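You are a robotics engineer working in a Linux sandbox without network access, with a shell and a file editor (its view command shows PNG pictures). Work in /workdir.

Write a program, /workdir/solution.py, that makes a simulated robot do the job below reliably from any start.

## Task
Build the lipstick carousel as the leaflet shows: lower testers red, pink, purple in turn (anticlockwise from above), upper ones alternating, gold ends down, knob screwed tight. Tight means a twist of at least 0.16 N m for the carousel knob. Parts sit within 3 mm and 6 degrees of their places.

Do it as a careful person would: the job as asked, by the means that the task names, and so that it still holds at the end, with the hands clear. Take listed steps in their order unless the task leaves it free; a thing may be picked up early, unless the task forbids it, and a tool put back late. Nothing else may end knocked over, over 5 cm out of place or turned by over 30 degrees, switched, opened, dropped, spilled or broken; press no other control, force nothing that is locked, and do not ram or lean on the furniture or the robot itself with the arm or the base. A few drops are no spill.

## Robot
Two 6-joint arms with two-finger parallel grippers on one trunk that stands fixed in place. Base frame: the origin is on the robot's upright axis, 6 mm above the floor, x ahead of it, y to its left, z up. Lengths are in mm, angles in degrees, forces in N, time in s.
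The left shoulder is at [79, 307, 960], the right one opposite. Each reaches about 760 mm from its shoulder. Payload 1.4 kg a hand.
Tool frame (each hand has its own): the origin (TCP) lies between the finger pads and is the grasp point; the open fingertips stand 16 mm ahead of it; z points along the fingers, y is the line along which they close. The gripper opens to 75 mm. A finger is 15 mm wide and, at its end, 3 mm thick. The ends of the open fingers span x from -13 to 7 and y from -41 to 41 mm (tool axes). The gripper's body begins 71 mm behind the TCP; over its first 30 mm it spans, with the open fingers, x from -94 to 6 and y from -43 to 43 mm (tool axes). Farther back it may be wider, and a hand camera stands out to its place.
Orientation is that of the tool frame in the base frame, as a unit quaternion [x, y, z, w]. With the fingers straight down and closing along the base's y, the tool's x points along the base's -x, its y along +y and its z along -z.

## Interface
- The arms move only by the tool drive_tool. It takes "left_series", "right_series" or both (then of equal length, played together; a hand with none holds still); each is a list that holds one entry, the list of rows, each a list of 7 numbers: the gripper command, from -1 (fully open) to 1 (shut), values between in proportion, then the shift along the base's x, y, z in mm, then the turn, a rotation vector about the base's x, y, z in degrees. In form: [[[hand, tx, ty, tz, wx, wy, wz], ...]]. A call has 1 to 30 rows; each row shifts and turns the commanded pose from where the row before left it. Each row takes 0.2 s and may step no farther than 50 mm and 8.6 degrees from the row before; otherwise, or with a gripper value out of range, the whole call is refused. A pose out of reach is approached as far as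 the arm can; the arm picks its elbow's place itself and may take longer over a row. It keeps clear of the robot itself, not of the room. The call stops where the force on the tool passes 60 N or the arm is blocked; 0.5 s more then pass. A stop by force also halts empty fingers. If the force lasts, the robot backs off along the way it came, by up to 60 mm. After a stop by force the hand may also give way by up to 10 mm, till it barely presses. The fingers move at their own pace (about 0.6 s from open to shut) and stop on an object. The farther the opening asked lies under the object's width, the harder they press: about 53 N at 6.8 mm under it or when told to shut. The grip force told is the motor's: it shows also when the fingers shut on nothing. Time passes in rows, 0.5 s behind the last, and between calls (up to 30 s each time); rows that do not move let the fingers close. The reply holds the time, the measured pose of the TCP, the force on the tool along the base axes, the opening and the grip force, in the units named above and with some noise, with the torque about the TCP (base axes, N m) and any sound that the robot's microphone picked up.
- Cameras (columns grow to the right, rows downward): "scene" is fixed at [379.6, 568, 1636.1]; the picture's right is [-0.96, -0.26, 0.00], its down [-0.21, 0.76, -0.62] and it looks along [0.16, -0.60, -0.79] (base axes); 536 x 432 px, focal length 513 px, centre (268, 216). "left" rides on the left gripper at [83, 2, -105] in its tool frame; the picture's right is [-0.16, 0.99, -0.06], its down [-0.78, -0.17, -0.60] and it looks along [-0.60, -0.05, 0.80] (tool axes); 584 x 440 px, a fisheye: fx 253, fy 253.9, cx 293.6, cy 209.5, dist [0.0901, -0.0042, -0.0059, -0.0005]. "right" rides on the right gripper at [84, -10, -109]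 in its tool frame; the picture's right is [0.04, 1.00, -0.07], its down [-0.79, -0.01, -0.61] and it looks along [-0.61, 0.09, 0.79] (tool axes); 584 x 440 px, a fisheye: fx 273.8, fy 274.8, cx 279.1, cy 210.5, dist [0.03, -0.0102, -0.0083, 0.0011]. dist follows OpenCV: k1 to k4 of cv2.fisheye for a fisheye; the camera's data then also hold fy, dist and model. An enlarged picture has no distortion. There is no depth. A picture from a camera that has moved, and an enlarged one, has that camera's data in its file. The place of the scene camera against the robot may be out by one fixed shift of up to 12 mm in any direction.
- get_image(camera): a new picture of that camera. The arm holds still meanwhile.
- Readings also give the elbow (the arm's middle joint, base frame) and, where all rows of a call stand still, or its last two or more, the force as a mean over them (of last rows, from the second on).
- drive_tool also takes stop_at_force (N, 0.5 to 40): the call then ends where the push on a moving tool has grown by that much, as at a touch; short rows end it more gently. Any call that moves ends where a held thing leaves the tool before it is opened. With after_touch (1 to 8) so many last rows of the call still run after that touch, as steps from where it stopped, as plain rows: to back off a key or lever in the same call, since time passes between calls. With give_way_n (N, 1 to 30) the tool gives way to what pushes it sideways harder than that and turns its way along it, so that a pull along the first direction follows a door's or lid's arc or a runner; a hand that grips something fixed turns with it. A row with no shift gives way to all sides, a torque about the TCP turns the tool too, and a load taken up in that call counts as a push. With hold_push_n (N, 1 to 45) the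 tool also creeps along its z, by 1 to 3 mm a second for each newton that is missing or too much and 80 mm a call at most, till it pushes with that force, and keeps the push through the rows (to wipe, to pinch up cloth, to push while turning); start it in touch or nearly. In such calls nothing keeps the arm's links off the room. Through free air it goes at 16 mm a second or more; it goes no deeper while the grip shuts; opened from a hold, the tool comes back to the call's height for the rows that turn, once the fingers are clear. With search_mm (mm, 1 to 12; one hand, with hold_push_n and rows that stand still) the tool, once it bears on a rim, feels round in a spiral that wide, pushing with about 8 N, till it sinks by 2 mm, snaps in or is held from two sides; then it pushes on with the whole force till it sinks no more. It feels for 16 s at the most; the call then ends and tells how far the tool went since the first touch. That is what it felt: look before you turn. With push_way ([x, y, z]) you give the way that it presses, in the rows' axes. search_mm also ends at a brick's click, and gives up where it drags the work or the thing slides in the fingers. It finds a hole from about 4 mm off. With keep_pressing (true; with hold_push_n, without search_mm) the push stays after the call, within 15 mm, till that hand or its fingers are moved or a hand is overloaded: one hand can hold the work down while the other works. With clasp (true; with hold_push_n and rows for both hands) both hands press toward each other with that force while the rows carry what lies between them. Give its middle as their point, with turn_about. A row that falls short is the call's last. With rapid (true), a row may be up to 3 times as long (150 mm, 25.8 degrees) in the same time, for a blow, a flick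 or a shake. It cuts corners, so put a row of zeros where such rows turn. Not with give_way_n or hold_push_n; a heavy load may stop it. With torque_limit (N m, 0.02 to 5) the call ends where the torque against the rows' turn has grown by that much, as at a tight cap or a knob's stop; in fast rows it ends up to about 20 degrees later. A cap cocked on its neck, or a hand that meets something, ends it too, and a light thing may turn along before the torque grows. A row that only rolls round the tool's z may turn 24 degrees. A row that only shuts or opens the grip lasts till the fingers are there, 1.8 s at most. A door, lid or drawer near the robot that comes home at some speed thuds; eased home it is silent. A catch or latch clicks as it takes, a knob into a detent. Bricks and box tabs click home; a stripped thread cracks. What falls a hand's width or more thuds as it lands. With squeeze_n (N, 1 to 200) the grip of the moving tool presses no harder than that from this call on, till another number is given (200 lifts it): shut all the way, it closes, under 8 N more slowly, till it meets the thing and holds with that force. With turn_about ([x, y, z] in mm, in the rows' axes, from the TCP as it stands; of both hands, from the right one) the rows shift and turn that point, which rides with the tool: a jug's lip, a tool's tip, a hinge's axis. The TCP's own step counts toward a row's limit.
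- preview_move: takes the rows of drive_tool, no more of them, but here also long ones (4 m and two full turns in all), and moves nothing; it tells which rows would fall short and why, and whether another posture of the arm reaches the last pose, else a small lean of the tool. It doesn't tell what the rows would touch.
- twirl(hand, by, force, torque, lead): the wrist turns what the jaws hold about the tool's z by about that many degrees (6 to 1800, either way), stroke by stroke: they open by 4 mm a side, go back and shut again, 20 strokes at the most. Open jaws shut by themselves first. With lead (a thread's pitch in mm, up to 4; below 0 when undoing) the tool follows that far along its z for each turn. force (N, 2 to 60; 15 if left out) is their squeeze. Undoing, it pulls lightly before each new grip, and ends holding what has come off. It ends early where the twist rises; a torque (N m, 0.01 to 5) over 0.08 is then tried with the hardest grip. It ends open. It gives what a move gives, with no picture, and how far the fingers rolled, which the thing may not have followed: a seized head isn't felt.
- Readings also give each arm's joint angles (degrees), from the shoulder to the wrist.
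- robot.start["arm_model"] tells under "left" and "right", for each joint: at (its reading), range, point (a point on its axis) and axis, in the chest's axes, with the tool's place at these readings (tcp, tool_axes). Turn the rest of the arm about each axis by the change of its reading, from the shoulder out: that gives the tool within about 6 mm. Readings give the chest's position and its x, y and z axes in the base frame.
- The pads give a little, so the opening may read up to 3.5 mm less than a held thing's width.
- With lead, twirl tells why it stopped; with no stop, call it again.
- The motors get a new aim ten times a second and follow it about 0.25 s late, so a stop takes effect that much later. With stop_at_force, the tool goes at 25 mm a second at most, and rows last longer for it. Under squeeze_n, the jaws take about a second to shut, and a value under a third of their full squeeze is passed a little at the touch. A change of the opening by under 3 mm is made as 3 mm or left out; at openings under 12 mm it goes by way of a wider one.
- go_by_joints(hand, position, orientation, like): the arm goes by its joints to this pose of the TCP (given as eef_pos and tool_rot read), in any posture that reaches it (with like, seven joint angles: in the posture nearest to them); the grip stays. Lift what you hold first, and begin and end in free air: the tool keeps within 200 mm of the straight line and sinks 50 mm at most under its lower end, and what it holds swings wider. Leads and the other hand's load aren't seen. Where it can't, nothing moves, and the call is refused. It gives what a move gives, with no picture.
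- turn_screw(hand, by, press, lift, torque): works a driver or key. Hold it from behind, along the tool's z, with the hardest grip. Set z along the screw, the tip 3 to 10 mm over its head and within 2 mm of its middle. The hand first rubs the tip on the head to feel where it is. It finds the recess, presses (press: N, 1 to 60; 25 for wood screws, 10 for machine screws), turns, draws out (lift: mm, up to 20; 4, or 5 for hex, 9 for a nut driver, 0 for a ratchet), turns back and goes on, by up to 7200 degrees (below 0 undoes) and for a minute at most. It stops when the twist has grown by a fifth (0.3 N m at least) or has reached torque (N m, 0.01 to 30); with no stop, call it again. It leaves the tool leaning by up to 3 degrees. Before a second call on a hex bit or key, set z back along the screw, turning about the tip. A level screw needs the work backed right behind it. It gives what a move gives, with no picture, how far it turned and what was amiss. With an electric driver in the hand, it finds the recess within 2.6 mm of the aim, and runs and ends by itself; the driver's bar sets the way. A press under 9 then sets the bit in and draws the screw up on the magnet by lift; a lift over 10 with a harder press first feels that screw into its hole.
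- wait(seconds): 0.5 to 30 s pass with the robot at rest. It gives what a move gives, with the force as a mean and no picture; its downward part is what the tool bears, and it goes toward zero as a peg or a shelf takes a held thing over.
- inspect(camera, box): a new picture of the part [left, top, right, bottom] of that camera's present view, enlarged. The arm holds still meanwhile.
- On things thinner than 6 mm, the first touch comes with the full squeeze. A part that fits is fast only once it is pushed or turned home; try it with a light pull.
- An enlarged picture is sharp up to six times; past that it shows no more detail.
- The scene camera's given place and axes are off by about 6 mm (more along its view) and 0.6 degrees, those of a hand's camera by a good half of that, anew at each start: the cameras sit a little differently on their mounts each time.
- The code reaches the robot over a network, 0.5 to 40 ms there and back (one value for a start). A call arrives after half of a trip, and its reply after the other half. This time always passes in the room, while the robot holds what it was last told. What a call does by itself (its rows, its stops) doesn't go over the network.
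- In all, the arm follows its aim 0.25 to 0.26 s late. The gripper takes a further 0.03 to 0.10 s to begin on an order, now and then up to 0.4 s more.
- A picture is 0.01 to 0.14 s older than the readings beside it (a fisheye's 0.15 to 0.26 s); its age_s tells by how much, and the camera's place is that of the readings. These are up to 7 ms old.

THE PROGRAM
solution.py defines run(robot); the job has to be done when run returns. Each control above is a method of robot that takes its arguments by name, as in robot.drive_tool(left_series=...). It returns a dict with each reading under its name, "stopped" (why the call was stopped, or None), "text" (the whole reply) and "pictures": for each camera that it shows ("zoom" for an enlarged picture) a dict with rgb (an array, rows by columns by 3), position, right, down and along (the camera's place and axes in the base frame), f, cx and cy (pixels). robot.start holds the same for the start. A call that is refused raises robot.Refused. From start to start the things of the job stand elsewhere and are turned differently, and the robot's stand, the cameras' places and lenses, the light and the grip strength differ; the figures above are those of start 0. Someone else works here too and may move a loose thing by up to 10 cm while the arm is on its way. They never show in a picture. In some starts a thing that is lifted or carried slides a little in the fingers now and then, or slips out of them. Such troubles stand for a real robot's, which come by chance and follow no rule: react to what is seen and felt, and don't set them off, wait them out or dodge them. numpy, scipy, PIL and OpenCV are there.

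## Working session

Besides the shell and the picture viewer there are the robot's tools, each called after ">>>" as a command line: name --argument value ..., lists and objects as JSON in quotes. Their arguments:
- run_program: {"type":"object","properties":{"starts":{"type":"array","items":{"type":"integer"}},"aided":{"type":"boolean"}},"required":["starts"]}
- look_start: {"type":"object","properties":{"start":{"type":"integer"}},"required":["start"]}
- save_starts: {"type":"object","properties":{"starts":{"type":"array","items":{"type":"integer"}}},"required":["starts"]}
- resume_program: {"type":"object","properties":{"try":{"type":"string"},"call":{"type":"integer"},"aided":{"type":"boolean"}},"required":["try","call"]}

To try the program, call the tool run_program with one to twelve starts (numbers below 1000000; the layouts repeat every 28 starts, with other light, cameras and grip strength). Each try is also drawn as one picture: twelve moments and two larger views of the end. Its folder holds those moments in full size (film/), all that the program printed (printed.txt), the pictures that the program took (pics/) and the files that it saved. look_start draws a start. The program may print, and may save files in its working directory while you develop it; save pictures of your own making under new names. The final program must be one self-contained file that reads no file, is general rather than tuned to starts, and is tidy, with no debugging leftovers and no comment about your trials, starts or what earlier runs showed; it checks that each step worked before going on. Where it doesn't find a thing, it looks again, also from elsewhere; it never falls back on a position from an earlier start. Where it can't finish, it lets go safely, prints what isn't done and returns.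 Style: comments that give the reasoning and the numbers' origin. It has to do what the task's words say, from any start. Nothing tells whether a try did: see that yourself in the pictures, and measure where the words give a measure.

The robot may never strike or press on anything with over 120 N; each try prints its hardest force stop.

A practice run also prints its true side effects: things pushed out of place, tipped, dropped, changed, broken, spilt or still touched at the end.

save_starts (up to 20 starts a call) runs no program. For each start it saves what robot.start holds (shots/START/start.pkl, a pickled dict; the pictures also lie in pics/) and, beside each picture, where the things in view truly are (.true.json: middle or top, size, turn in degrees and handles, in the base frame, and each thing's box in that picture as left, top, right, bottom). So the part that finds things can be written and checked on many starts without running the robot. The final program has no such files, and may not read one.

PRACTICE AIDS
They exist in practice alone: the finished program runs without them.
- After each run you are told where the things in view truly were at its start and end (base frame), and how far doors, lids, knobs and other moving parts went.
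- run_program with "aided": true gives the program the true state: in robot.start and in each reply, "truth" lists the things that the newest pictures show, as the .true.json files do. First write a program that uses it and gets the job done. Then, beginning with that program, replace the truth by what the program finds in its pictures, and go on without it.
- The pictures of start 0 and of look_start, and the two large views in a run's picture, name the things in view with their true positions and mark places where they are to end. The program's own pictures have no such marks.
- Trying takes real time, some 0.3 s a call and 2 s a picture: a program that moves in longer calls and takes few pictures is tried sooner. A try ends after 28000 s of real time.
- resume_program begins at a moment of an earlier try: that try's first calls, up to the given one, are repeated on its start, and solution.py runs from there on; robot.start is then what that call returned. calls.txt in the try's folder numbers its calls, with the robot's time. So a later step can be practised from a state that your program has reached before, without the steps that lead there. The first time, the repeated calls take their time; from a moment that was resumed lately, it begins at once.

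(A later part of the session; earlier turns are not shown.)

```bash
cd /workdir && cat src/20_shapes.py
```

```text
# --------------------------------------------------------------------------
# Shapes of the parts and of the hand
# --------------------------------------------------------------------------
# Every part is turned about an upright axis.  A profile lists its corners from
# the underside outward and up: radius, height, whether the corner shows as a
# line inside the outline, and the paint of the face that follows.  The sizes
# were measured on enlarged pictures and hold for a foot of 136 mm; the kit's
# common scale is measured at each start.

FOOT = [(0, 0, 0, None), (68, 0, 0, "maroon"), (68, 7, 0, None), (67.2, 8.8, 0, None), (66, 9.6, 0, "maroon"),
        (4.9, 10.5, 0, None), (4.9, 204.2, 0, None), (3.6, 206, 0, None), (3.6, 216.4, 0, None), (3, 217.6, 0, None),
        (0, 217.6, 0, None)]
RING = [(5.2, 2, 0, None), (7.4, 0, 1, "steel"), (16.3, 0, 0, None), (16.9, 0.6, 0, "steel"), (16.9, 3.5, 1, "black"),
        (16.9, 5.5, 1, "steel"), (16.9, 8.4, 0, None), (16.3, 9, 0, "steel"), (7.4, 9, 1, None), (5.2, 7, 1, None),
        (5.2, 2, 0, None)]
SPACER = [(5.2, 2, 0, None), (7.4, 0, 0, "maroon"), (10.9, 0, 0, "maroon"), (10.9, 50, 0, "maroon"),
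          (7.4, 50, 0, None), (5.2, 48, 0, None)]
DRUM = [(5.2, 2, 0, None), (7.4, 0, 0, "maroon"), (22, 0, 0, "maroon"), (22, 46, 0, "maroon"), (5.2, 46, 1, None),
        (5.2, 36, 0, None)]
KNOB = [(4, 8, 0, None), (4, 1.5, 0, None), (5.5, 0, 1, "gold"), (15, 0, 0, "gold"), (15, 13, 0, None),
        (14.3, 15, 0, None), (12.5, 16.3, 0, "gold"), (0, 17, 0, None)]
TESTER = [(0, 0, 0, "gold"), (8.3, 0, 0, None), (9.15, 0.8, 0, "gold"), (9.3, 24.5, 1, "cap"), (9.4, 66.5, 0, None),
          (8.6, 68.6, 0, None), (6.5, 69.8, 0, "cap"), (0, 70, 0, None)]
CUP = [(13.2, 4, 0, "cream"), (13.2, 20, 1, None), (10.8, 20, 0, None), (9.9, 18.4, 1, None), (9.9, 4, 0, None)]
# One of the rack's cups, with its share of the rack's floor.
SOCKET = [(34, 0, 0, None), (34, 4, 0, None), (13.2, 4, 0, None), (13.2, 19, 0, None), (10, 19, 0, None)]


def plate_profile(radius):
    return [(5.2, 2, 0, None), (7.4, 0, 1, "cream"), (radius, 0, 1, "gold"), (radius, 3.7, 1, "cream"),
            (14, 4, 0, "cream"), (14, 36, 1, "cream"), (5.2, 36, 1, None), (5.2, 26, 0, None)]


class Shape:
    """Turned pieces, each (x, y, profile), and the cylinders (x, y, radius, low, high) that they fill."""

    def __init__(self, pieces, solids, cups=()):
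        self.pieces = [(np.array([x, y, 0.0]), np.array([c[:3] for c in profile], float), [c[3] for c in profile])
                       for x, y, profile in pieces]
        self.solids = np.array(solids, float)
        self.cups = np.array(cups, float)
        self.radius, self.height = self.solids[0, 2], self.solids[:, 4].max()
        self.skin, self.skin_normals, self.skin_paints = self._skin()

    def _skin(self):
        """Points all over the faces, about 5 mm apart (9 on the wide discs)."""
        points, normals, paints = [], [], []
        for centre, corners, faces in self.pieces:
            for (r0, z0, _), (r1, z1, _), paint in zip(corners, corners[1:], faces):
                length = np.hypot(r1 - r0, z1 - z0)
                step = 9.0 if abs(r1 - r0) > 30 else 5.0
                rows = int(np.ceil(length / step))
                for share in (np.arange(rows) + 0.5) / rows:
                    r, z = r0 + share * (r1 - r0), z0 + share * (z1 - z0)
                    out = circle(max(5, int(2 * np.pi * r / step)))
                    points.append(centre + r * out + z * UP)
                    normals.append((out * (z1 - z0) - UP * (r1 - r0)) / length)
                    paints += [paint or ""] * len(out)
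        return np.vstack(points), np.vstack(normals), np.array(paints)

    def outline(self, eye, pixel):
        """Points on the lines seen from eye, about 5 pixels (of that size) apart, their tangents and normals."""
        found = []
        for number, (centre, corners, _) in enumerate(self.pieces):
            e = eye - centre
            run = np.diff(corners[:, :2], axis=0)
            lengths = norm(run)
            normals = np.c_[run[:, 1], -run[:, 0]] / lengths[:, None]
            for k, (r, z, marked) in enumerate(corners[:-1]):
                nr, nz = normals[k]
                # The two lines along which a flank turns away from the eye.
                if abs(nr) > 0.9 and lengths[k] > 1.5:
                    cosine = (r - nz * (e[2] - z) / nr) / max(np.hypot(e[0], e[1]), 1e-6)
                    count = int(np.clip(lengths[k] / (5 * pixel), 1, 40))
                    along = corners[k, :2] + np.outer((np.arange(count) + 0.5) / count, run[k])
                    for sign in (-1, 1) if nr > 0 and abs(cosine) < 1 else ():
                        out = level(bearing(e) + sign * np.degrees(np.arccos(cosine)))
                        found.append(np.c_[centre + np.outer(along[:, 0], out) + np.outer(along[:, 1], UP),
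                                           np.tile(np.r_[UP, out, min(number, 1) * 100 + k + 0.5], (count, 1))])
                if k == 0:
                    continue
                # A corner shows where one of its faces is turned away, or as a marked line
                # where both faces are seen at least 2 pixels wide.
                out = circle(int(np.clip(2 * np.pi * r / (5 * pixel), 12, 120 if r > 30 else 60)))
                points = r * out + z * UP
                sight = unit(e - points)
                facing = np.c_[np.sum(sight * out, axis=1), sight[:, 2]] @ normals[k - 1:k + 1].T
                convex = run[k - 1, 0] * run[k, 1] - run[k - 1, 1] * run[k, 0] > 0
                shows = (facing[:, 0] * facing[:, 1] < 0) & convex
                if marked:
                    shows |= (facing * lengths[k - 1:k + 1]).min(axis=1) > min(2 * pixel, 0.8)
                mean = unit(normals[k - 1] + normals[k])
                found.append(np.c_[centre + points, np.cross(UP, out), mean[0] * out + mean[1] * UP,
                                   np.full(len(out), min(number, 1) * 100 + k)][shows])
        found = np.vstack(found)
        return found[:, :3], found[:, 3:6], found[:, 6:9], found[:, 9]


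def circle(count):
    angles = (np.arange(count) + 0.5) * 2 * np.pi / count
    return np.c_[np.cos(angles), np.sin(angles), np.zeros(count)]


def plain_shape(profile):
    radius, height = np.max([c[:2] for c in profile], axis=0)
    return Shape([(0, 0, profile)], [(0, 0, radius, 0, height)])


def plate_shape(radius, count, pitch_radius):
    cups = [pitch_radius * level(360.0 * i / count) + CUP[0][1] * UP for i in range(count)]
    return Shape([(0, 0, plate_profile(radius))] + [(x, y, CUP) for x, y, _ in cups],
                 [(0, 0, radius, 0, 4), (0, 0, 14, 4, 36)] + [(x, y, 13.2, 4, 20) for x, y, _ in cups], cups)


SHAPES = {"foot": Shape([(0, 0, FOOT)], [(0, 0, 68, 0, 10), (0, 0, 5, 10, 204), (0, 0, 3.7, 204, 218)]),
          "ring": plain_shape(RING), "spacer": plain_shape(SPACER), "drum": plain_shape(DRUM),
          "knob": plain_shape(KNOB), "tester": plain_shape(TESTER),
          "socket": Shape([(0, 0, SOCKET)], [(0, 0, 34, 0, 4), (0, 0, 13.2, 4, 19)]),
          "large plate": plate_shape(69, 6, 52), "small plate": plate_shape(59, 4, 42)}


class Part:
    """A thing of the kit.  Its pose is that of the middle of its underside."""

    def __init__(self, kind, pose, scale, colour=None):
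        self.kind, self.pose, self.scale, self.colour = kind, pose, scale, colour
        self.shape = SHAPES[kind]
        self.sunk = -1.0        # up to this height a cup of the rack hides it

    def __str__(self):
        return f"{self.colour} {self.kind}" if self.colour else self.kind

    def at(self, pose):
        twin = copy.copy(self)
        twin.pose = pose
        return twin

    @property
    def axis(self):
        return self.pose.R[:, 2]

    @property
    def radius(self):
        return self.scale * self.shape.radius

    @property
    def height(self):
        return self.scale * self.shape.height

    @property
    def middle(self):
        return self.pose.p + self.axis * self.height / 2

    @property
    def top(self):
        return self.pose.p + self.axis * self.height

    @property
    def badge(self):
        """A point amid the part's own paint: on a disc, in a tester's cap, else in the middle."""
        return self.pose.p + self.axis * (6 if self.shape.radius > 50 else self.height * (0.8 if self.colour else 0.5))

    @property
    def reach(self):
        """The radius of a ball about the middle that holds it all."""
        return np.hypot(self.radius, self.height / 2)

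    @property
    def lean(self):
        return norm(turn_onto(UP, self.axis)) if self.axis[2] > -0.9999 else 180.0

    def cloud(self):
        return self.pose.out(self.scale * self.shape.skin)

    def distance(self, points):
        """Of each point from the part's cylinders; below zero inside."""
        local, solids = self.pose.into(points)[:, None], self.scale * self.shape.solids
        aside = norm(local[..., :2] - solids[:, :2]) - solids[:, 2]
        return np.maximum(aside, np.maximum(solids[:, 3] - local[..., 2], local[..., 2] - solids[:, 4])).min(axis=1)

    def hides(self, points, eye, grow):
        """Which points the part's cylinders, grown by that much, hide from eye."""
        a = self.pose.into(points)
        d = self.pose.into(eye) - a
        d[np.abs(d[:, 2]) < 1e-6, 2] = 1e-6
        hidden = np.zeros(len(a), bool)
        dd = d[:, 0] ** 2 + d[:, 1] ** 2 + 1e-9
        for x, y, r, low, high in self.scale * self.shape.solids:
            ox, oy = a[:, 0] - x, a[:, 1] - y
            nearest = -(ox * d[:, 0] + oy * d[:, 1]) / dd
            half = np.sqrt(np.maximum(nearest ** 2 - (ox ** 2 + oy ** 2 - (r + grow) ** 2) / dd, 0))
            t0, t1 = (low - grow - a[:, 2]) / d[:, 2], (high + grow - a[:, 2]) / d[:, 2]
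            enter, leave = np.maximum(nearest - half, np.minimum(t0, t1)), np.minimum(nearest + half, np.maximum(t0, t1))
            # A ray that starts inside a cylinder, as from a rounded corner, has to cross 5 mm of it.
            hidden |= (enter < 1) & (leave > np.where(enter > 0, enter, 5.0 / norm(d)))
        return hidden


class Block:
    """A convex piece of the hand."""

    def __init__(self, corners):
        hull = ConvexHull(corners)
        self.corners = hull.points[hull.vertices]
        planes = np.unique(np.round(hull.equations, 4), axis=0)
        self.normals, self.offsets = planes[:, :3], planes[:, 3]

    def distance(self, points):
        return (points @ self.normals.T + self.offsets).max(axis=1)

    def hides(self, points, eye, grow):
        here = points @ self.normals.T + self.offsets - grow
        there = eye @ self.normals.T + self.offsets - grow
        with np.errstate(divide="ignore", invalid="ignore"):
            cut = here / (here - there)
        enter = np.where(there < here, cut, 0.0).max(axis=1).clip(0, None)
        return enter < np.where(there > here, cut, 1.0).min(axis=1).clip(None, 1)


def box(xs, ys, zs):
    return np.array(list(itertools.product(xs, ys, zs)), float)


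FULL_OPENING = 75.0
# A finger's cross sections, measured on side and front views of the hand: tool z,
# its span in tool x, and its thickness outward from the pad.
FINGER = [(16, -5, 6.3, 3), (-9, -26.5, 6.3, 7), (-40, -57, 6.3, 17.5), (-52, -94, 6.3, 20), (-66, -94, 6.3, 20)]


class OpenFingers:
    """The outline of the wide open fingers in their own camera; it tells how that camera sits."""

    # Each line's ends: tool x, distance outward from the pad, tool z.
    LINES = [((6.3, 15.0, -33), (6.3, 8.3, -13)), ((6.3, 6.5, -6), (6.3, 3.5, 13)),
             ((5.8, 2.3, 15.6), (5.8, 0.8, 15.6)), ((4, 0, 16), (-4, 0, 16)), ((-7, 0, 13.5), (-22, 0, -4))]
    solids, radius, height = np.zeros((0, 5)), 50.0, 0.0

    def __init__(self):
        ends = np.array([[(x, sign * (FULL_OPENING / 2 + out), z) for x, out, z in line]
                         for line in self.LINES for sign in (-1, 1)])
        shares = np.linspace(0, 1, 8)[:, None, None]
        self.points = (ends[:, 0] + shares * (ends[:, 1] - ends[:, 0])).reshape(-1, 3)
        self.tangents = np.tile(unit(ends[:, 1] - ends[:, 0]), (len(shares), 1))
        self.skin = box([6.3], (-40, 40), range(-30, 11, 5))
        self.skin_normals = np.tile([1.0, 0, 0], (len(self.skin), 1))
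        self.skin_paints = np.full(len(self.skin), "black")

    def outline(self, eye, pixel):
        return self.points, self.tangents, 0 * self.points, np.arange(len(self.points))


SHAPES["fingers"] = OpenFingers()


class HandShape:
    """The hand in its tool frame, as convex blocks; each finger's blocks ride on its pad."""

    def __init__(self, mount):
        self.fingers = [(sign, Block(np.vstack([box((back, front), (0, sign * thick), [z])
                                                for z, back, front, thick in pair])))
                        for sign in (-1, 1) for pair in zip(FINGER, FINGER[1:])]
        axis, behind = np.array([-44.6, 0, 0]), mount.out([0, 0, -10.5])
        rod = box([0], (-5, 5), (-5, 5))
        self.camera = Block(mount.out(box((-10, 10), (-10, 10), (-21, 0))))
        self.body = [Block(box((-94, 6.3), (-43, 43), (-58, -82))),
                     Block(box((-90, -70), (-20, 20), (-82, -106))),
                     Block(np.vstack([axis + 31 * circle(8) + z * UP for z in (-82, -190)])),
                     Block(np.vstack([behind + rod, axis + behind[2] * UP + rod])), self.camera]

    def blocks(self, opening):
        """Each block with the shift that it has at this opening."""
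        return ([(block, np.array([0, sign * opening / 2, 0])) for sign, block in self.fingers]
                + [(block, np.zeros(3)) for block in self.body])


class HandAt:
    """The hand at a pose, as something that hides things."""

    def __init__(self, shape, pose, opening):
        self.blocks, self.pose = shape.blocks(opening), pose
        self.middle, self.reach = pose.out([-10, 0, -90]), 125.0

    def hides(self, points, eye, grow):
        points, eye = self.pose.into(points), self.pose.into(eye)
        hidden = np.zeros(len(points), bool)
        for block, shift in self.blocks:
            if block.distance((eye - shift)[None])[0] > 12:      # not the camera's own housing
                hidden |= block.hides(points - shift, eye - shift, grow)
        return hidden
```

```bash
cd /workdir && cat src/30_vision.py
```

```text
# --------------------------------------------------------------------------
# Seeing: pictures, outline matching and the adjustment of poses
# --------------------------------------------------------------------------

# Hue, its tolerance, and the ranges of saturation and of brightness (the counter has 1)
# of each paint, as read off pictures balanced on the grey counter.
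PAINTS = {"maroon": (338, 18, (0.35, 1.1), (0.1, 1.1)), "cream": (45, 30, (0.07, 0.4), (0.45, 2.5)),
          "gold": (40, 11, (0.5, 1.1), (0.2, 2.5)), "red": (351, 9, (0.65, 1.1), (0.5, 2.5)),
          "pink": (320, 14, (0.3, 0.68), (0.7, 2.5)), "purple": (264, 22, (0.4, 1.1), (0.3, 2.5)),
          "orange": (19, 9, (0.55, 1.1), (0.7, 2.5)), "brown": (8, 18, (0.3, 0.8), (0.12, 0.7)),
          "steel": (0, 400, (-0.1, 0.16), (0.15, 3.0)), "black": (0, 400, (-0.1, 0.45), (-0.1, 0.55))}
CAP_COLOURS = ("red", "pink", "purple", "orange", "brown")

# What is left of a camera's pose error after calibration; the play of the first joint is most of it.
VIEW_SPREAD = np.array([0.8, 0.8, 0.5, 0.08, 0.08, 0.1])


class View:
    """An enlarged (pinhole) picture and the pose of its camera."""

    def __init__(self, picture, pose, gains, hands=()):
        self.rgb, self.f = picture["rgb"], picture["f"]
        self.centre = np.array([picture["cx"], picture["cy"]]) - 0.5     # pixel middles count from 0
        self.size = np.array(self.rgb.shape[1::-1])
        self.expected = self.pose = pose
        self.gains, self.hands, self.spread = gains, list(hands), VIEW_SPREAD
        self.arm = self.reading = None
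        smooth = cv2.GaussianBlur(self.rgb.astype(np.float32), (0, 0), 0.8)
        self.dx = cv2.Sobel(smooth, -1, 1, 0, scale=0.125)
        self.dy = cv2.Sobel(smooth, -1, 0, 1, scale=0.125)
        # Slopes count against the root of the brightness: that evens out the grain, and lets
        # dark parts stand out from the dark fingers.
        self.boost = 0.5 / np.sqrt(cv2.GaussianBlur(smooth, (0, 0), 2.0) + 4)
        dx, dy = self.dx * self.boost, self.dy * self.boost
        xx, yy, xy = (cv2.GaussianBlur(cv2.transform(a * b, np.ones((1, 3))), (0, 0), 1.0)
                      for a, b in ((dx, dx), (dy, dy), (dx, dy)))
        self.grain = float(np.sqrt(np.percentile((xx + yy)[::4, ::4], 30)))
        # The direction of the edge at each pixel, as a doubled angle: clutter averages to zero in it.
        self.field = np.dstack([xx - yy, 2 * xy]) / (xx + yy + 0.05 ** 2 + (1.5 * self.grain) ** 2)[..., None]
        self._hsv, self._paints = None, {}

    def project(self, points):
        local = self.pose.into(points)
        return self.centre + self.f * local[..., :2] / np.maximum(local[..., 2:], 1e-3)

    def rays(self, pixels):
        flat = (np.asarray(pixels, float) - self.centre) / self.f
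        return unit(np.concatenate([flat, np.ones_like(flat[..., :1])], axis=-1)) @ self.pose.R.T

    def on_level(self, pixels, z):
        rays = self.rays(pixels)
        return self.pose.p + rays * ((z - self.pose.p[2]) / np.minimum(rays[..., 2:], -1e-3))

    def covers(self, pixels, border=4):
        return np.all((pixels > border) & (pixels < self.size - 1 - border), axis=-1)

    def pick(self, image, pixels):
        index = np.clip(np.rint(pixels), 0, self.size - 1).astype(np.int32)
        return image[index[..., 1], index[..., 0]]

    def hsv(self):
        """Hue, saturation and brightness, all relative to the picture's grey things."""
        if self._hsv is None:
            rgb = cv2.GaussianBlur(self.rgb.astype(np.float32), (0, 0), 0.9) * self.gains.astype(np.float32)
            self._hsv = cv2.cvtColor(rgb + 1, cv2.COLOR_RGB2HSV)
            sample = self._hsv[::6, ::6].reshape(-1, 3)
            grey = sample[(sample[:, 1] < 0.2) & (sample[:, 2] > 60), 2]
            self._hsv[..., 2] /= np.median(grey) if len(grey) > 100 else 140.0
        return self._hsv

    def paint(self, name):
        """How well each pixel suits a paint, from 0 to 1."""
        if name not in self._paints:
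            if name == "cap":
                suits = np.max([self.paint(colour) for colour in CAP_COLOURS], axis=0)
            else:
                hue, width, (s0, s1), (v0, v1) = PAINTS[name]
                h, s, v = cv2.split(self.hsv())
                suits = (np.clip(2 - np.abs(wrap(h - hue)) / width, 0, 1)
                         * np.clip(1 + np.minimum(s - s0, s1 - s) / 0.06, 0, 1)
                         * np.clip(1 + np.minimum(v - v0, v1 - v) / 0.15, 0, 1))
                if name == "steel":     # it has the counter's grey, but mirrors light and shade
                    near, far = (cv2.GaussianBlur(np.abs(cv2.Laplacian(v, -1)), (0, 0), 2.5), 0.02)
                    suits = cv2.GaussianBlur(suits, (0, 0), 2) * np.clip(near / far - 0.7, 0, 1)
            self._paints[name] = suits
        return self._paints[name]

    def sees(self, points, others, part=None):
        """Which points lie in the picture and are hidden neither by a hand nor by a part."""
        seen = self.covers(self.project(points))
        if part is not None:
            seen &= ~part.hides(points, self.pose.p, -0.3)
        sights = unit(points - self.pose.p)
        for thing in [*self.hands, *others]:
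            way = thing.middle - self.pose.p
            near = seen & (way @ way - (sights @ way) ** 2 < (thing.reach + 1) ** 2)
            if thing is not part and near.any():
                seen[near] = ~thing.hides(points[near], self.pose.p, 0.6)
        return seen


class Sighting:
    """The outline points of a part that a view should show, and where it does show them."""

    def __init__(self, view, part, others=()):
        self.view, self.part = view, part
        self.others = [other for other in others if other is not part]
        self.trace()

    def trace(self):
        view, part = self.view, self.part
        self.pixel = max(view.pose.into(part.middle)[2], 60.0) / view.f
        points, tangents, normals, ids = part.shape.outline(part.pose.into(view.pose.p) / part.scale, self.pixel)
        seen = view.sees(part.pose.out(part.scale * points + 0.3 * normals), self.others, part)
        seen &= (points[:, 2] > part.sunk) | (part.sunk < 0)
        self.points, self.tangents, self.ids = points[seen], tangents[seen], ids[seen]
        self.found, self.strength = np.zeros((len(self.points), 2)), np.zeros(len(self.points))

    def places(self):
        return self.part.pose.out(self.part.scale * self.points)

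    def lines(self):
        """The points in the picture, and the outline's direction there."""
        places = self.places()
        pixels = self.view.project(places)
        return pixels, unit(self.view.project(places + 0.1 * self.tangents @ self.part.pose.R.T) - pixels)

    def match(self, reach):
        """Finds the strongest edge near each point, across the outline, to a fraction of a pixel."""
        if len(self.points) == 0:
            self.across = np.zeros((0, 2))
            return
        reach *= max(1.0, self.tolerance / 0.7)
        pixels, along = self.lines()
        self.across = along[:, ::-1] * [1, -1]
        steps = np.arange(-reach - 0.5, reach + 0.6, 0.5)
        slope = 0.0
        for shift in (-1.5, 0.0, 1.5):
            at = ((pixels + shift * along)[:, None] + steps[:, None] * self.across[:, None]).astype(np.float32)
            slope = slope + sum(cv2.remap(image, at, None, cv2.INTER_LINEAR) * self.across[:, None, k:k + 1]
                                for k, image in enumerate((self.view.dx, self.view.dy))) / 3
        slope = norm(slope * self.view.pick(self.view.boost, pixels)[:, None])
        before, middle, after = slope[:, :-2], slope[:, 1:-1], slope[:, 2:]
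        floor = 0.03 + 1.2 * self.view.grain
        worth = np.where((middle >= before) & (middle > after) & (middle > floor), middle / (middle + 3 * floor), 0)
        best = np.argmax(worth * np.exp(-0.5 * (steps[1:-1] / (0.7 * reach)) ** 2), axis=1)
        row = np.arange(len(best))
        a, b, c = before[row, best], middle[row, best], after[row, best]
        offset = steps[best + 1] + 0.25 * np.clip((a - c) / np.minimum(a - 2 * b + c, -1e-9), -1, 1)
        self.found, self.strength = pixels + offset[:, None] * self.across, worth[row, best]

    def misses(self):
        return np.sum((self.view.project(self.places()) - self.found) * self.across, axis=1)

    @property
    def tolerance(self):
        """In pixels: the picture's own blur, and 0.1 mm for the facets and the error of the profiles."""
        return np.hypot(0.4, 0.1 / self.pixel)

    def share(self):
        """The share of the outline that lies on an edge of the picture."""
        if len(self.points) < 8:
            return 0.0
        return float(np.mean((self.strength > 0) & (np.abs(self.misses()) < 1.8 * self.tolerance)))

    def equations(self, slack):
        """Weighted misses, and their slopes for the part's pose, the camera's pose and the scale."""
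        view, places = self.view, self.places()
        local = view.pose.into(places)
        slope = np.c_[self.across, -np.sum(self.across * local[:, :2], axis=1) / local[:, 2]]
        slope = (slope * view.f / local[:, 2:]) @ view.pose.R.T
        misses = self.misses()
        # Neighbouring points err alike, so a whole outline counts as 40 points at the most.
        weights = np.sqrt(self.strength * min(1.0, 40 / max(len(misses), 1))
                          / (1 + (misses / (slack * self.tolerance)) ** 2) ** 2) / self.tolerance
        slope = slope * weights[:, None]
        arm = places - self.part.pose.p
        return (misses * weights, np.c_[slope, np.radians(np.cross(arm, slope))],
                -np.c_[slope, np.radians(np.cross(places - view.pose.p, slope))],
                np.sum(slope * arm, axis=1) / self.part.scale)

    def painted(self):
        """For each paint, some points of the part that the view should show in it."""
        part, shape = self.part, self.part.shape
        points = part.cloud()
        facing = np.sum((shape.skin_normals @ part.pose.R.T) * unit(self.view.pose.p - points), axis=1) > 0.25
        facing &= (shape.skin[:, 2] > part.sunk) | (part.sunk < 0)
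        groups = {}
        for paint in sorted(set(shape.skin_paints) - {""}):
            chosen = thinned(points[facing & (shape.skin_paints == paint)], 40)
            chosen = thinned(chosen[self.view.sees(chosen, self.others, part)], 16)
            if len(chosen) > 2:
                groups[(part.colour or paint) if paint == "cap" else paint] = chosen
        return groups

    def scorer(self, most=90):
        """A function that rates steps (rows of shift and turn) away from the part's pose, by edges and by paint."""
        view, origin = self.view, self.part.pose.p
        chosen = thinned(np.arange(len(self.points)), most)
        along = self.lines()[1][chosen]
        wanted = np.c_[along[:, 1] ** 2 - along[:, 0] ** 2, -2 * along[:, 0] * along[:, 1]].astype(np.float32)
        groups = self.painted()
        points = np.vstack([self.places()[chosen], *groups.values()]) - origin

        def rate(steps):
            if len(chosen) < 8:
                return np.zeros(len(steps)), np.zeros(len(steps))
            moved = points
            if np.any(steps[:, 3:]):
                moved = points @ Rotation.from_rotvec(-steps[:, 3:], degrees=True).as_matrix()
            pixels = view.project(moved + (origin + steps[:, :3])[:, None])
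            inside = view.covers(pixels, 0)
            first = len(chosen)
            edges = (np.sum(view.pick(view.field, pixels[:, :first]) * wanted, axis=2) * inside[:, :first]).mean(axis=1)
            paints = np.zeros(len(steps))
            for paint, group in groups.items():
                span = slice(first, first + len(group))
                paints += (view.pick(view.paint(paint), pixels[:, span]) * inside[:, span]).mean(axis=1) / len(groups)
                first += len(group)
            return edges, paints
        return rate


def thinned(items, most):
    return items[np.linspace(0, len(items) - 1, most).astype(int)] if len(items) > most else items


class Belief:
    """Where a part is thought to be: a pose, and the steps (columns) of one standard deviation from it."""

    def __init__(self, pose, aside, up, lean=0.0, spin=0.0, pivot=None):
        self.pose = pose
        self.steps = np.diag([aside, aside, up, 0, 0, 0]).astype(float)
        self.steps[3:, 3:] = pose.R * np.maximum([lean, lean, spin], 1e-3)
        if pivot is not None:       # a held part swings about the pads, not about its underside
            self.steps[:3, 3:] = np.radians(np.cross(self.steps[3:, 3:].T, pose.p - pivot)).T
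        self.inverse = np.linalg.inv(self.steps)

    def widened(self, shifts):
        wide = copy.copy(self)
        wide.steps = np.linalg.cholesky(self.steps @ self.steps.T + np.diag(np.r_[shifts, 0, 0, 0] ** 2))
        wide.inverse = np.linalg.inv(wide.steps)
        return wide


def adjust(sightings, beliefs, slack=1.5, fixed=()):
    """Least squares for the poses of the parts and cameras; gives the parts' joint covariance."""
    views = list({id(s.view): s.view for s in sightings}.values())
    things = [*beliefs, *views]
    spans = {id(thing): slice(6 * i, 6 * i + 6) for i, thing in enumerate(things)}
    for _ in range(2):
        H, g = np.zeros((6 * len(things),) * 2), np.zeros(6 * len(things))
        for thing in things:
            if thing in beliefs:
                root, off = beliefs[thing].inverse, thing.pose.minus(beliefs[thing].pose)
            else:
                root, off = np.diag((1e3 if thing in fixed else 1) / thing.spread), thing.pose.minus(thing.expected)
            span = spans[id(thing)]
            H[span, span] += root.T @ root
            g[span] += root.T @ root @ off
        for sighting in sightings:
            misses, by_part, by_view, _ = sighting.equations(slack)
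            J = np.zeros((len(misses), len(g)))
            J[:, spans[id(sighting.part)]], J[:, spans[id(sighting.view)]] = by_part, by_view
            H += J.T @ J
            g += J.T @ misses
        step = -np.linalg.solve(H, g)
        for thing in things:
            thing.pose = thing.pose.plus(step[spans[id(thing)]])
    return np.linalg.inv(H)[:6 * len(beliefs), :6 * len(beliefs)]


class Find:
    """A part, sought in one or more views within about 2.5 standard deviations of a belief.

    Random poses are rated and the best ones refined; the outline is then drawn onto the edges.
    self.part is a twin of the part at the pose found; edges, paints and fit rate it from 0 to 1.
    """

    def __init__(self, views, part, belief, others=()):
        self.original, self.part = part, part.at(belief.pose)
        others = [other for other in others if other is not part]
        for view in views:
            view.pose = view.expected
        self.sightings = [s for s in (Sighting(view, self.part, others) for view in views) if len(s.points) >= 10]
        self.edges = self.paints = self.fit = 0.0
        if not self.sightings:
            return
        # The first camera's own doubt is taken as more doubt about the part, so that this view stays put.
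        belief = belief.widened(views[0].spread[:3])
        self.part.pose = self.best_pose(belief)
        for reach, slack in ((4, 4.0), (3, 2.5), (2, 1.5)):
            for sighting in self.sightings:
                sighting.trace()
                sighting.match(reach)
            adjust(self.sightings, {self.part: belief}, slack, fixed=views[:1])
        self.edges, self.paints = self.scorer(200)(np.zeros((1, 6)))[:, 0]
        self.fit = self.mean([sighting.share() for sighting in self.sightings])
        for view in views:
            view.pose = view.expected

    def mean(self, ratings):
        return np.average(ratings, axis=0, weights=[len(sighting.points) + 0.01 for sighting in self.sightings])

    def scorer(self, most):
        scorers = [sighting.scorer(most) for sighting in self.sightings]
        return lambda steps: self.mean([rate(steps) for rate in scorers])

    def best_pose(self, belief):
        rate, dice = self.scorer(40 + 60 // len(self.sightings)), np.random.default_rng(0)
        draws = np.vstack([np.zeros(6), dice.normal(size=(1200, 6)) * dice.uniform(0.3, 1.3, (1200, 1))])
        for width, keep in ((0.35, 24), (0.18, 12), (0.08, 6), (0.03, 3), (0.0, 1)):
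            edges, paints = rate(draws @ belief.steps.T)
            best = draws[np.argsort(0.006 * np.sum(draws ** 2, axis=1) - edges - 0.4 * paints)[:keep]]
            draws = np.vstack([best, np.repeat(best, 25, axis=0) + width * dice.normal(size=(25 * keep, 6))])
        return belief.pose.plus(belief.steps @ best[0])

    @property
    def score(self):
        return (max(self.edges, 0) ** 2 * self.fit * (0.1 + 0.9 * self.paints)) ** 0.25
```

```bash
cd /workdir && cat src/40_arm.py src/50_calib.py
```

```text
# --------------------------------------------------------------------------
# Driving an arm by its true pose
# --------------------------------------------------------------------------

# How far (degrees) each joint's command has to lead before friction lets it go, as the
# readings show it; a little on the low side, so that corrections do not overshoot.
FRICTION_LEAD = np.array([0.16, 0.33, 0.28, 0.3, 0.21, 0.2])


class Arm:
    def __init__(self, robot, side):
        self.robot, self.side = robot, side
        self.sign = 1 if side == "left" else -1
        self.kin = Kinematics(robot.start, side)
        self.lens = robot.start["pictures"][side]
        self.given_mount = self.kin.tool.inverse() @ camera_pose(self.lens)
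        self.seen_mount = self.given_mount
        self.shape = HandShape(self.given_mount)
        self.gains = np.ones(3)
        self.other = None
        self.reading = Reading(self.kin.zero, 0.0, FULL_OPENING)
        self.command, self.droop = self.kin.tool, np.zeros(6)
        self.grip = -1.0
        self.held, self.hold = None, None       # the part in the fingers, and its pose in the tool frame
        self.read(robot.start)

    def read(self, reply):
        pose = Pose(reply[self.side + "_eef_pos"], Rotation.from_quat(reply[self.side + "_tool_rot"]).as_matrix())
        self.settle_at(pose, np.array(reply[self.side + "_joint angles"])[JOINTS], reply[self.side + "_opening"])
        self.force = np.array(reply[self.side + "_ft_force"])

    def settle_at(self, pose, joints, opening):
        """The pose is read ten times finer than the joints, so these are solved from it."""
        joints = self.kin.solve(pose, joints, spare=-2.0)[0]
        play = np.clip(self.reading.play + (joints[0] - self.reading.joints[0]) / (self.kin.errors[10] + 1e-3), -1, 1)
        self.reading = Reading(joints, play, opening)
        self.refresh()

    def refresh(self):
        self.pose = self.kin.truth(self.reading)
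        if self.held:
            self.held.pose = self.pose @ self.hold

    @property
    def opening(self):
        return self.reading.opening

    def mount(self, errors=None):
        errors = self.kin.errors if errors is None else errors
        return self.seen_mount.turned(errors[MOUNT][3:], 5 * UP).shifted(errors[MOUNT][:3])

    @property
    def camera(self):
        return self.pose @ self.mount()

    def hand(self):
        return HandAt(self.shape, self.pose, self.opening)

    def fisheye(self, points):
        """Where points show in the camera's whole picture."""
        lens, local = self.lens, self.camera.into(points)
        angle = np.arctan2(norm(local[:, :2]), local[:, 2]).clip(0, 1.3)
        angle = angle * (1 + sum(k * angle ** (2 * i + 2) for i, k in enumerate(lens["dist"])))
        return unit(local[:, :2]) * angle[:, None] * [lens["f"], lens["fy"]] + [lens["cx"], lens["cy"]]

    def look(self, points):
        """An enlarged picture that takes in the points."""
        pixels = self.fisheye(np.asarray(points, float))
        size = np.array(self.lens["rgb"].shape[1::-1])
        # Under a sixth of the width there is no more detail; over 400 pixels the rim is stretched too far.
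        half = np.clip(np.ptp(pixels, axis=0).max() / 2 + 6, size[0] / 12, 200)
        middle = np.clip((pixels.min(axis=0) + pixels.max(axis=0)) / 2, half, size - half)
        frame = [int(v) for v in np.r_[middle - half, middle + half]]
        picture = self.robot.inspect(camera=self.side, box=frame)["pictures"]["zoom"]
        self.settle_at(camera_pose(picture) @ self.given_mount.inverse(), self.reading.joints, self.opening)
        view = View(picture, self.camera, self.gains, [self.hand(), self.other.hand()])
        view.arm, view.reading = self, self.reading
        return view

    def drive(self, commands, **options):
        """Sends the arm through commanded poses, one a row; tells why it stopped, if it did."""
        rows = []
        for command in between([self.command, *commands], 49.0, 8.5):
            rows.append([self.grip, *map(float, np.round(command.minus(self.command), 4))])
            self.command = command
        for first in range(0, len(rows), 30):
            reply = self.robot.drive_tool(**{self.side + "_series": [rows[first:first + 30]]}, **options)
            self.other.read(reply)
            self.read(reply)
            if reply["stopped"]:
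                note("STOP", self.side, reply["stopped"])  #D
                self.command = self.kin.forward(self.reading.joints)[0]
                return reply["stopped"]
        return None

    def follow(self, poses, pace=35.0, **options):
        """Goes straight from one true pose to the next, by that many mm a row."""
        joints, play, half_play = self.reading.joints, self.reading.play, self.kin.errors[10]
        commands, way = [], np.zeros(6)
        for pose in between([self.pose, *poses], pace, min(7.0, pace / 2)):
            goal = self.kin.inverse(pose, joints)[0]
            # The first joint has to take up its play before the arm turns; under 0.2 mm that is not worth it.
            wanted = goal[0] - (joints[0] - half_play * play)
            if abs(wanted) > 0.02:
                play = np.sign(wanted)
            goal[0] += half_play * play
            way, joints = np.clip(way + (goal - joints) / 0.04, -1, 1), goal
            commands.append(self.kin.forward(joints + self.droop + way * FRICTION_LEAD)[0])
        # The last row stands still, so that the next picture (0.25 s old) shows the arm at rest.
        stopped = self.drive(commands + commands[-1:], **options)
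        if not stopped:
            self.droop += 0.3 * np.clip(joints - self.reading.joints, -0.3, 0.3)
            if abs(joints[0] - self.reading.joints[0]) < 0.3 and len(commands) > 3:
                self.reading.play = play
                self.refresh()
        return stopped

    def settle(self, goal, within, tries=4):
        """Goes to a pose till it is met within so many mm (ahead, aside and up)."""
        frame = turn([0, 0, heading_of(goal.R)])
        for _ in range(tries):
            miss = goal.minus(self.pose)
            if np.all(np.abs(miss[:3] @ frame) < within) and norm(miss[3:]) < 0.7:
                break
            self.follow([goal], pace=12)

    def nudge(self, point, shift, **options):
        """Shifts a point of the tool by a few mm.

        Each joint that moves comes to rest a little at random, so only the shoulder and two
        wrist joints move; the others are commanded to where they stick.
        """
        _, points, axes = self.kin.forward(self.reading.joints)
        moving = [1, 3, 4]
        slopes = np.radians(np.cross(axes[moving], point - points[moving])).T
        step = np.zeros(6)
        step[moving] = np.linalg.solve(slopes.T @ slopes + 0.3 * np.eye(3), slopes.T @ shift)
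        lead = self.droop + np.clip(step / 0.05, -1, 1) * FRICTION_LEAD
        count = int(norm(shift) / 4) + 1
        commands = [self.kin.forward(self.reading.joints + lead + step * (i + 1) / count)[0] for i in range(count)]
        goal = self.reading.joints + step
        stopped = self.drive(commands + commands[-1:], **options)
        self.droop += 0.3 * np.clip(goal - self.reading.joints, -0.3, 0.3)
        return stopped

    def set_fingers(self, opening, **options):
        self.grip = float(np.clip(1 - 2 * opening / FULL_OPENING, -1, 1))
        self.drive([self.command], **options)

    def take(self, part):
        self.held, self.hold = part, self.pose.inverse() @ part.pose

    def links(self, joints):
        """Balls (middle, radius) that cover the forearm and the wrist."""
        _, points, axes = self.kin.forward(joints)
        middles = [points[2] + share * (points[3] - points[2]) for share in np.linspace(0, 1, 9)]
        middles += [(points[3] + points[4]) / 2, points[4], points[4] + 40 * axes[4], points[4] + 80 * axes[4]]
        return self.kin.seat(self.kin.errors).out(middles), 42.0


def camera_pose(picture):
    return Pose(picture["position"], turn(turn_of(np.c_[picture["right"], picture["down"], picture["along"]])))


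def between(poses, shift, angle):
    """Poses along straight legs, no farther apart than that; the first is left out."""
    steps = []
    for a, b in zip(poses, poses[1:]):
        gap = b.minus(a)
        count = int(max(norm(gap[:3]) / shift, norm(gap[3:]) / angle)) + 1
        steps += [a.plus(gap * (i + 1) / count) for i in range(count)]
    return steps


# --------------------------------------------------------------------------
# Calibration: the fingers tell how a camera sits, the parts how an arm errs
# --------------------------------------------------------------------------

def balance_colours(arm, views, table):
    """The counter is grey, and fills most of the patch before the robot."""
    patch = box(range(430, 730, 15), range(-350, 351, 15), [table])
    shades = np.vstack([view.pick(view.rgb, view.project(patch[view.sees(patch, ())])) for view in views]) + 1.0
    arm.gains[:] = 1 / np.median(shades / shades.mean(axis=1, keepdims=True), axis=0)


def find_mount(arm, views):
    """Sets the camera's place on the hand by where the open fingers show in its pictures."""
    fingers = Part("fingers", Pose([0, 0, 0]), 1.0)
    belief = Belief(fingers.pose, 2.5, 2.5, 0.3, 0.3)       # the brief's error of a hand camera's place
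    sightings = []
    for view in views:
        own = copy.copy(view)
        own.expected, own.hands, own.spread = arm.given_mount, [], np.full(6, 0.01)
        sightings += Find([own], fingers, belief).sightings
    fingers.pose = Pose(np.median([sighting.part.pose.p for sighting in sightings], axis=0))
    for reach in (3, 2, 2):
        for sighting in sightings:
            sighting.part = fingers
            sighting.match(reach)
        adjust(sightings, {fingers: belief})
    arm.seen_mount = fingers.pose.inverse() @ arm.given_mount
    arm.shape = HandShape(arm.seen_mount)
    return sightings


def calibrate(bench, sightings, slack):
    """One least-squares step for both arms' errors, the kit's scale, the counter's height and all poses."""
    parts = list({id(s.part): s.part for s in sightings}.values())
    views = list({id(s.view): s.view for s in sightings}.values())
    count = len(ERROR_MEAN)
    scale, table, first = 2 * count, 2 * count + 1, 2 * count + 2
    index = {id(thing): first + 6 * i + np.arange(6) for i, thing in enumerate(parts + views)}
    index.update({id(arm): count * i + np.arange(count) for i, arm in enumerate(bench.arms)})
    H = np.zeros((first + 6 * len(parts + views),) * 2)
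    g = np.zeros(len(H))

    def add(columns, slopes, misses):
        H[np.ix_(columns, columns)] += slopes.T @ slopes
        g[columns] += slopes.T @ misses

    # The trunk may lean by half a degree against the counter, which moves both arms' seats alike.
    lean = np.array([np.concatenate([np.r_[np.zeros(count - 6), np.radians(np.cross(axis, [0, arm.kin.shoulder[1], 0])),
                                           axis] for arm in bench.arms]) for axis in 0.5 * np.eye(3)[:2]])
    root = np.linalg.inv(np.linalg.cholesky(np.diag(np.tile(ERROR_SPREAD, 2) ** 2) + lean.T @ lean))
    add(np.arange(2 * count), root, root @ np.concatenate([arm.kin.errors - ERROR_MEAN for arm in bench.arms]))
    add([scale], np.array([[20.0]]), np.array([20 * (bench.scale - 1)]))
    for part in parts:
        # All stand on the counter; the testers stand on the rack's floor, with some play.
        racked = part.kind == "tester"
        rest = Pose(np.r_[part.pose.p[:2], bench.table + racked * RACK_FLOOR * bench.scale],
                    turn(turn_onto(part.axis, UP)) @ part.pose.R)
        root = Belief(rest, 100, *((1.0, 1.0) if racked else (0.15, 0.03)), spin_of(part, 30)).inverse
        add(np.r_[index[id(part)], table], np.c_[root, -root[:, 2]], root @ part.pose.minus(rest))
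    for view in views:
        arm = view.arm
        poses = [arm.kin.truth(view.reading, errors) @ arm.mount(errors)
                 for errors in arm.kin.errors + 0.01 * np.eye(count + 1, count, -1)]
        slopes = np.array([pose.minus(poses[0]) / 0.01 for pose in poses[1:]]).T
        off = view.pose.minus(poses[0]) / view.spread
        weight = 1 / np.sqrt(1 + off @ off / (12 * slack ** 2))
        add(np.r_[index[id(view)], index[id(arm)]], weight * np.c_[np.eye(6), -slopes] / view.spread[:, None],
            weight * off)
    for sighting in sightings:
        misses, by_part, by_view, by_scale = sighting.equations(slack)
        add(np.r_[index[id(sighting.part)], index[id(sighting.view)], scale], np.c_[by_part, by_view, by_scale], misses)

    step = -np.linalg.solve(H, g)
    bench.scale += step[scale]
    bench.table += step[table]
    for arm in bench.arms:
        arm.kin.errors = arm.kin.errors + step[index[id(arm)]]
        arm.refresh()
    for thing in parts + views:
        thing.pose = thing.pose.plus(step[index[id(thing)]])
    for part in bench.parts:
        part.scale = bench.scale


def spin_of(part, degrees):
    """Only a plate shows how it is turned about its axis."""
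    return degrees if len(part.shape.cups) else 0.0
```

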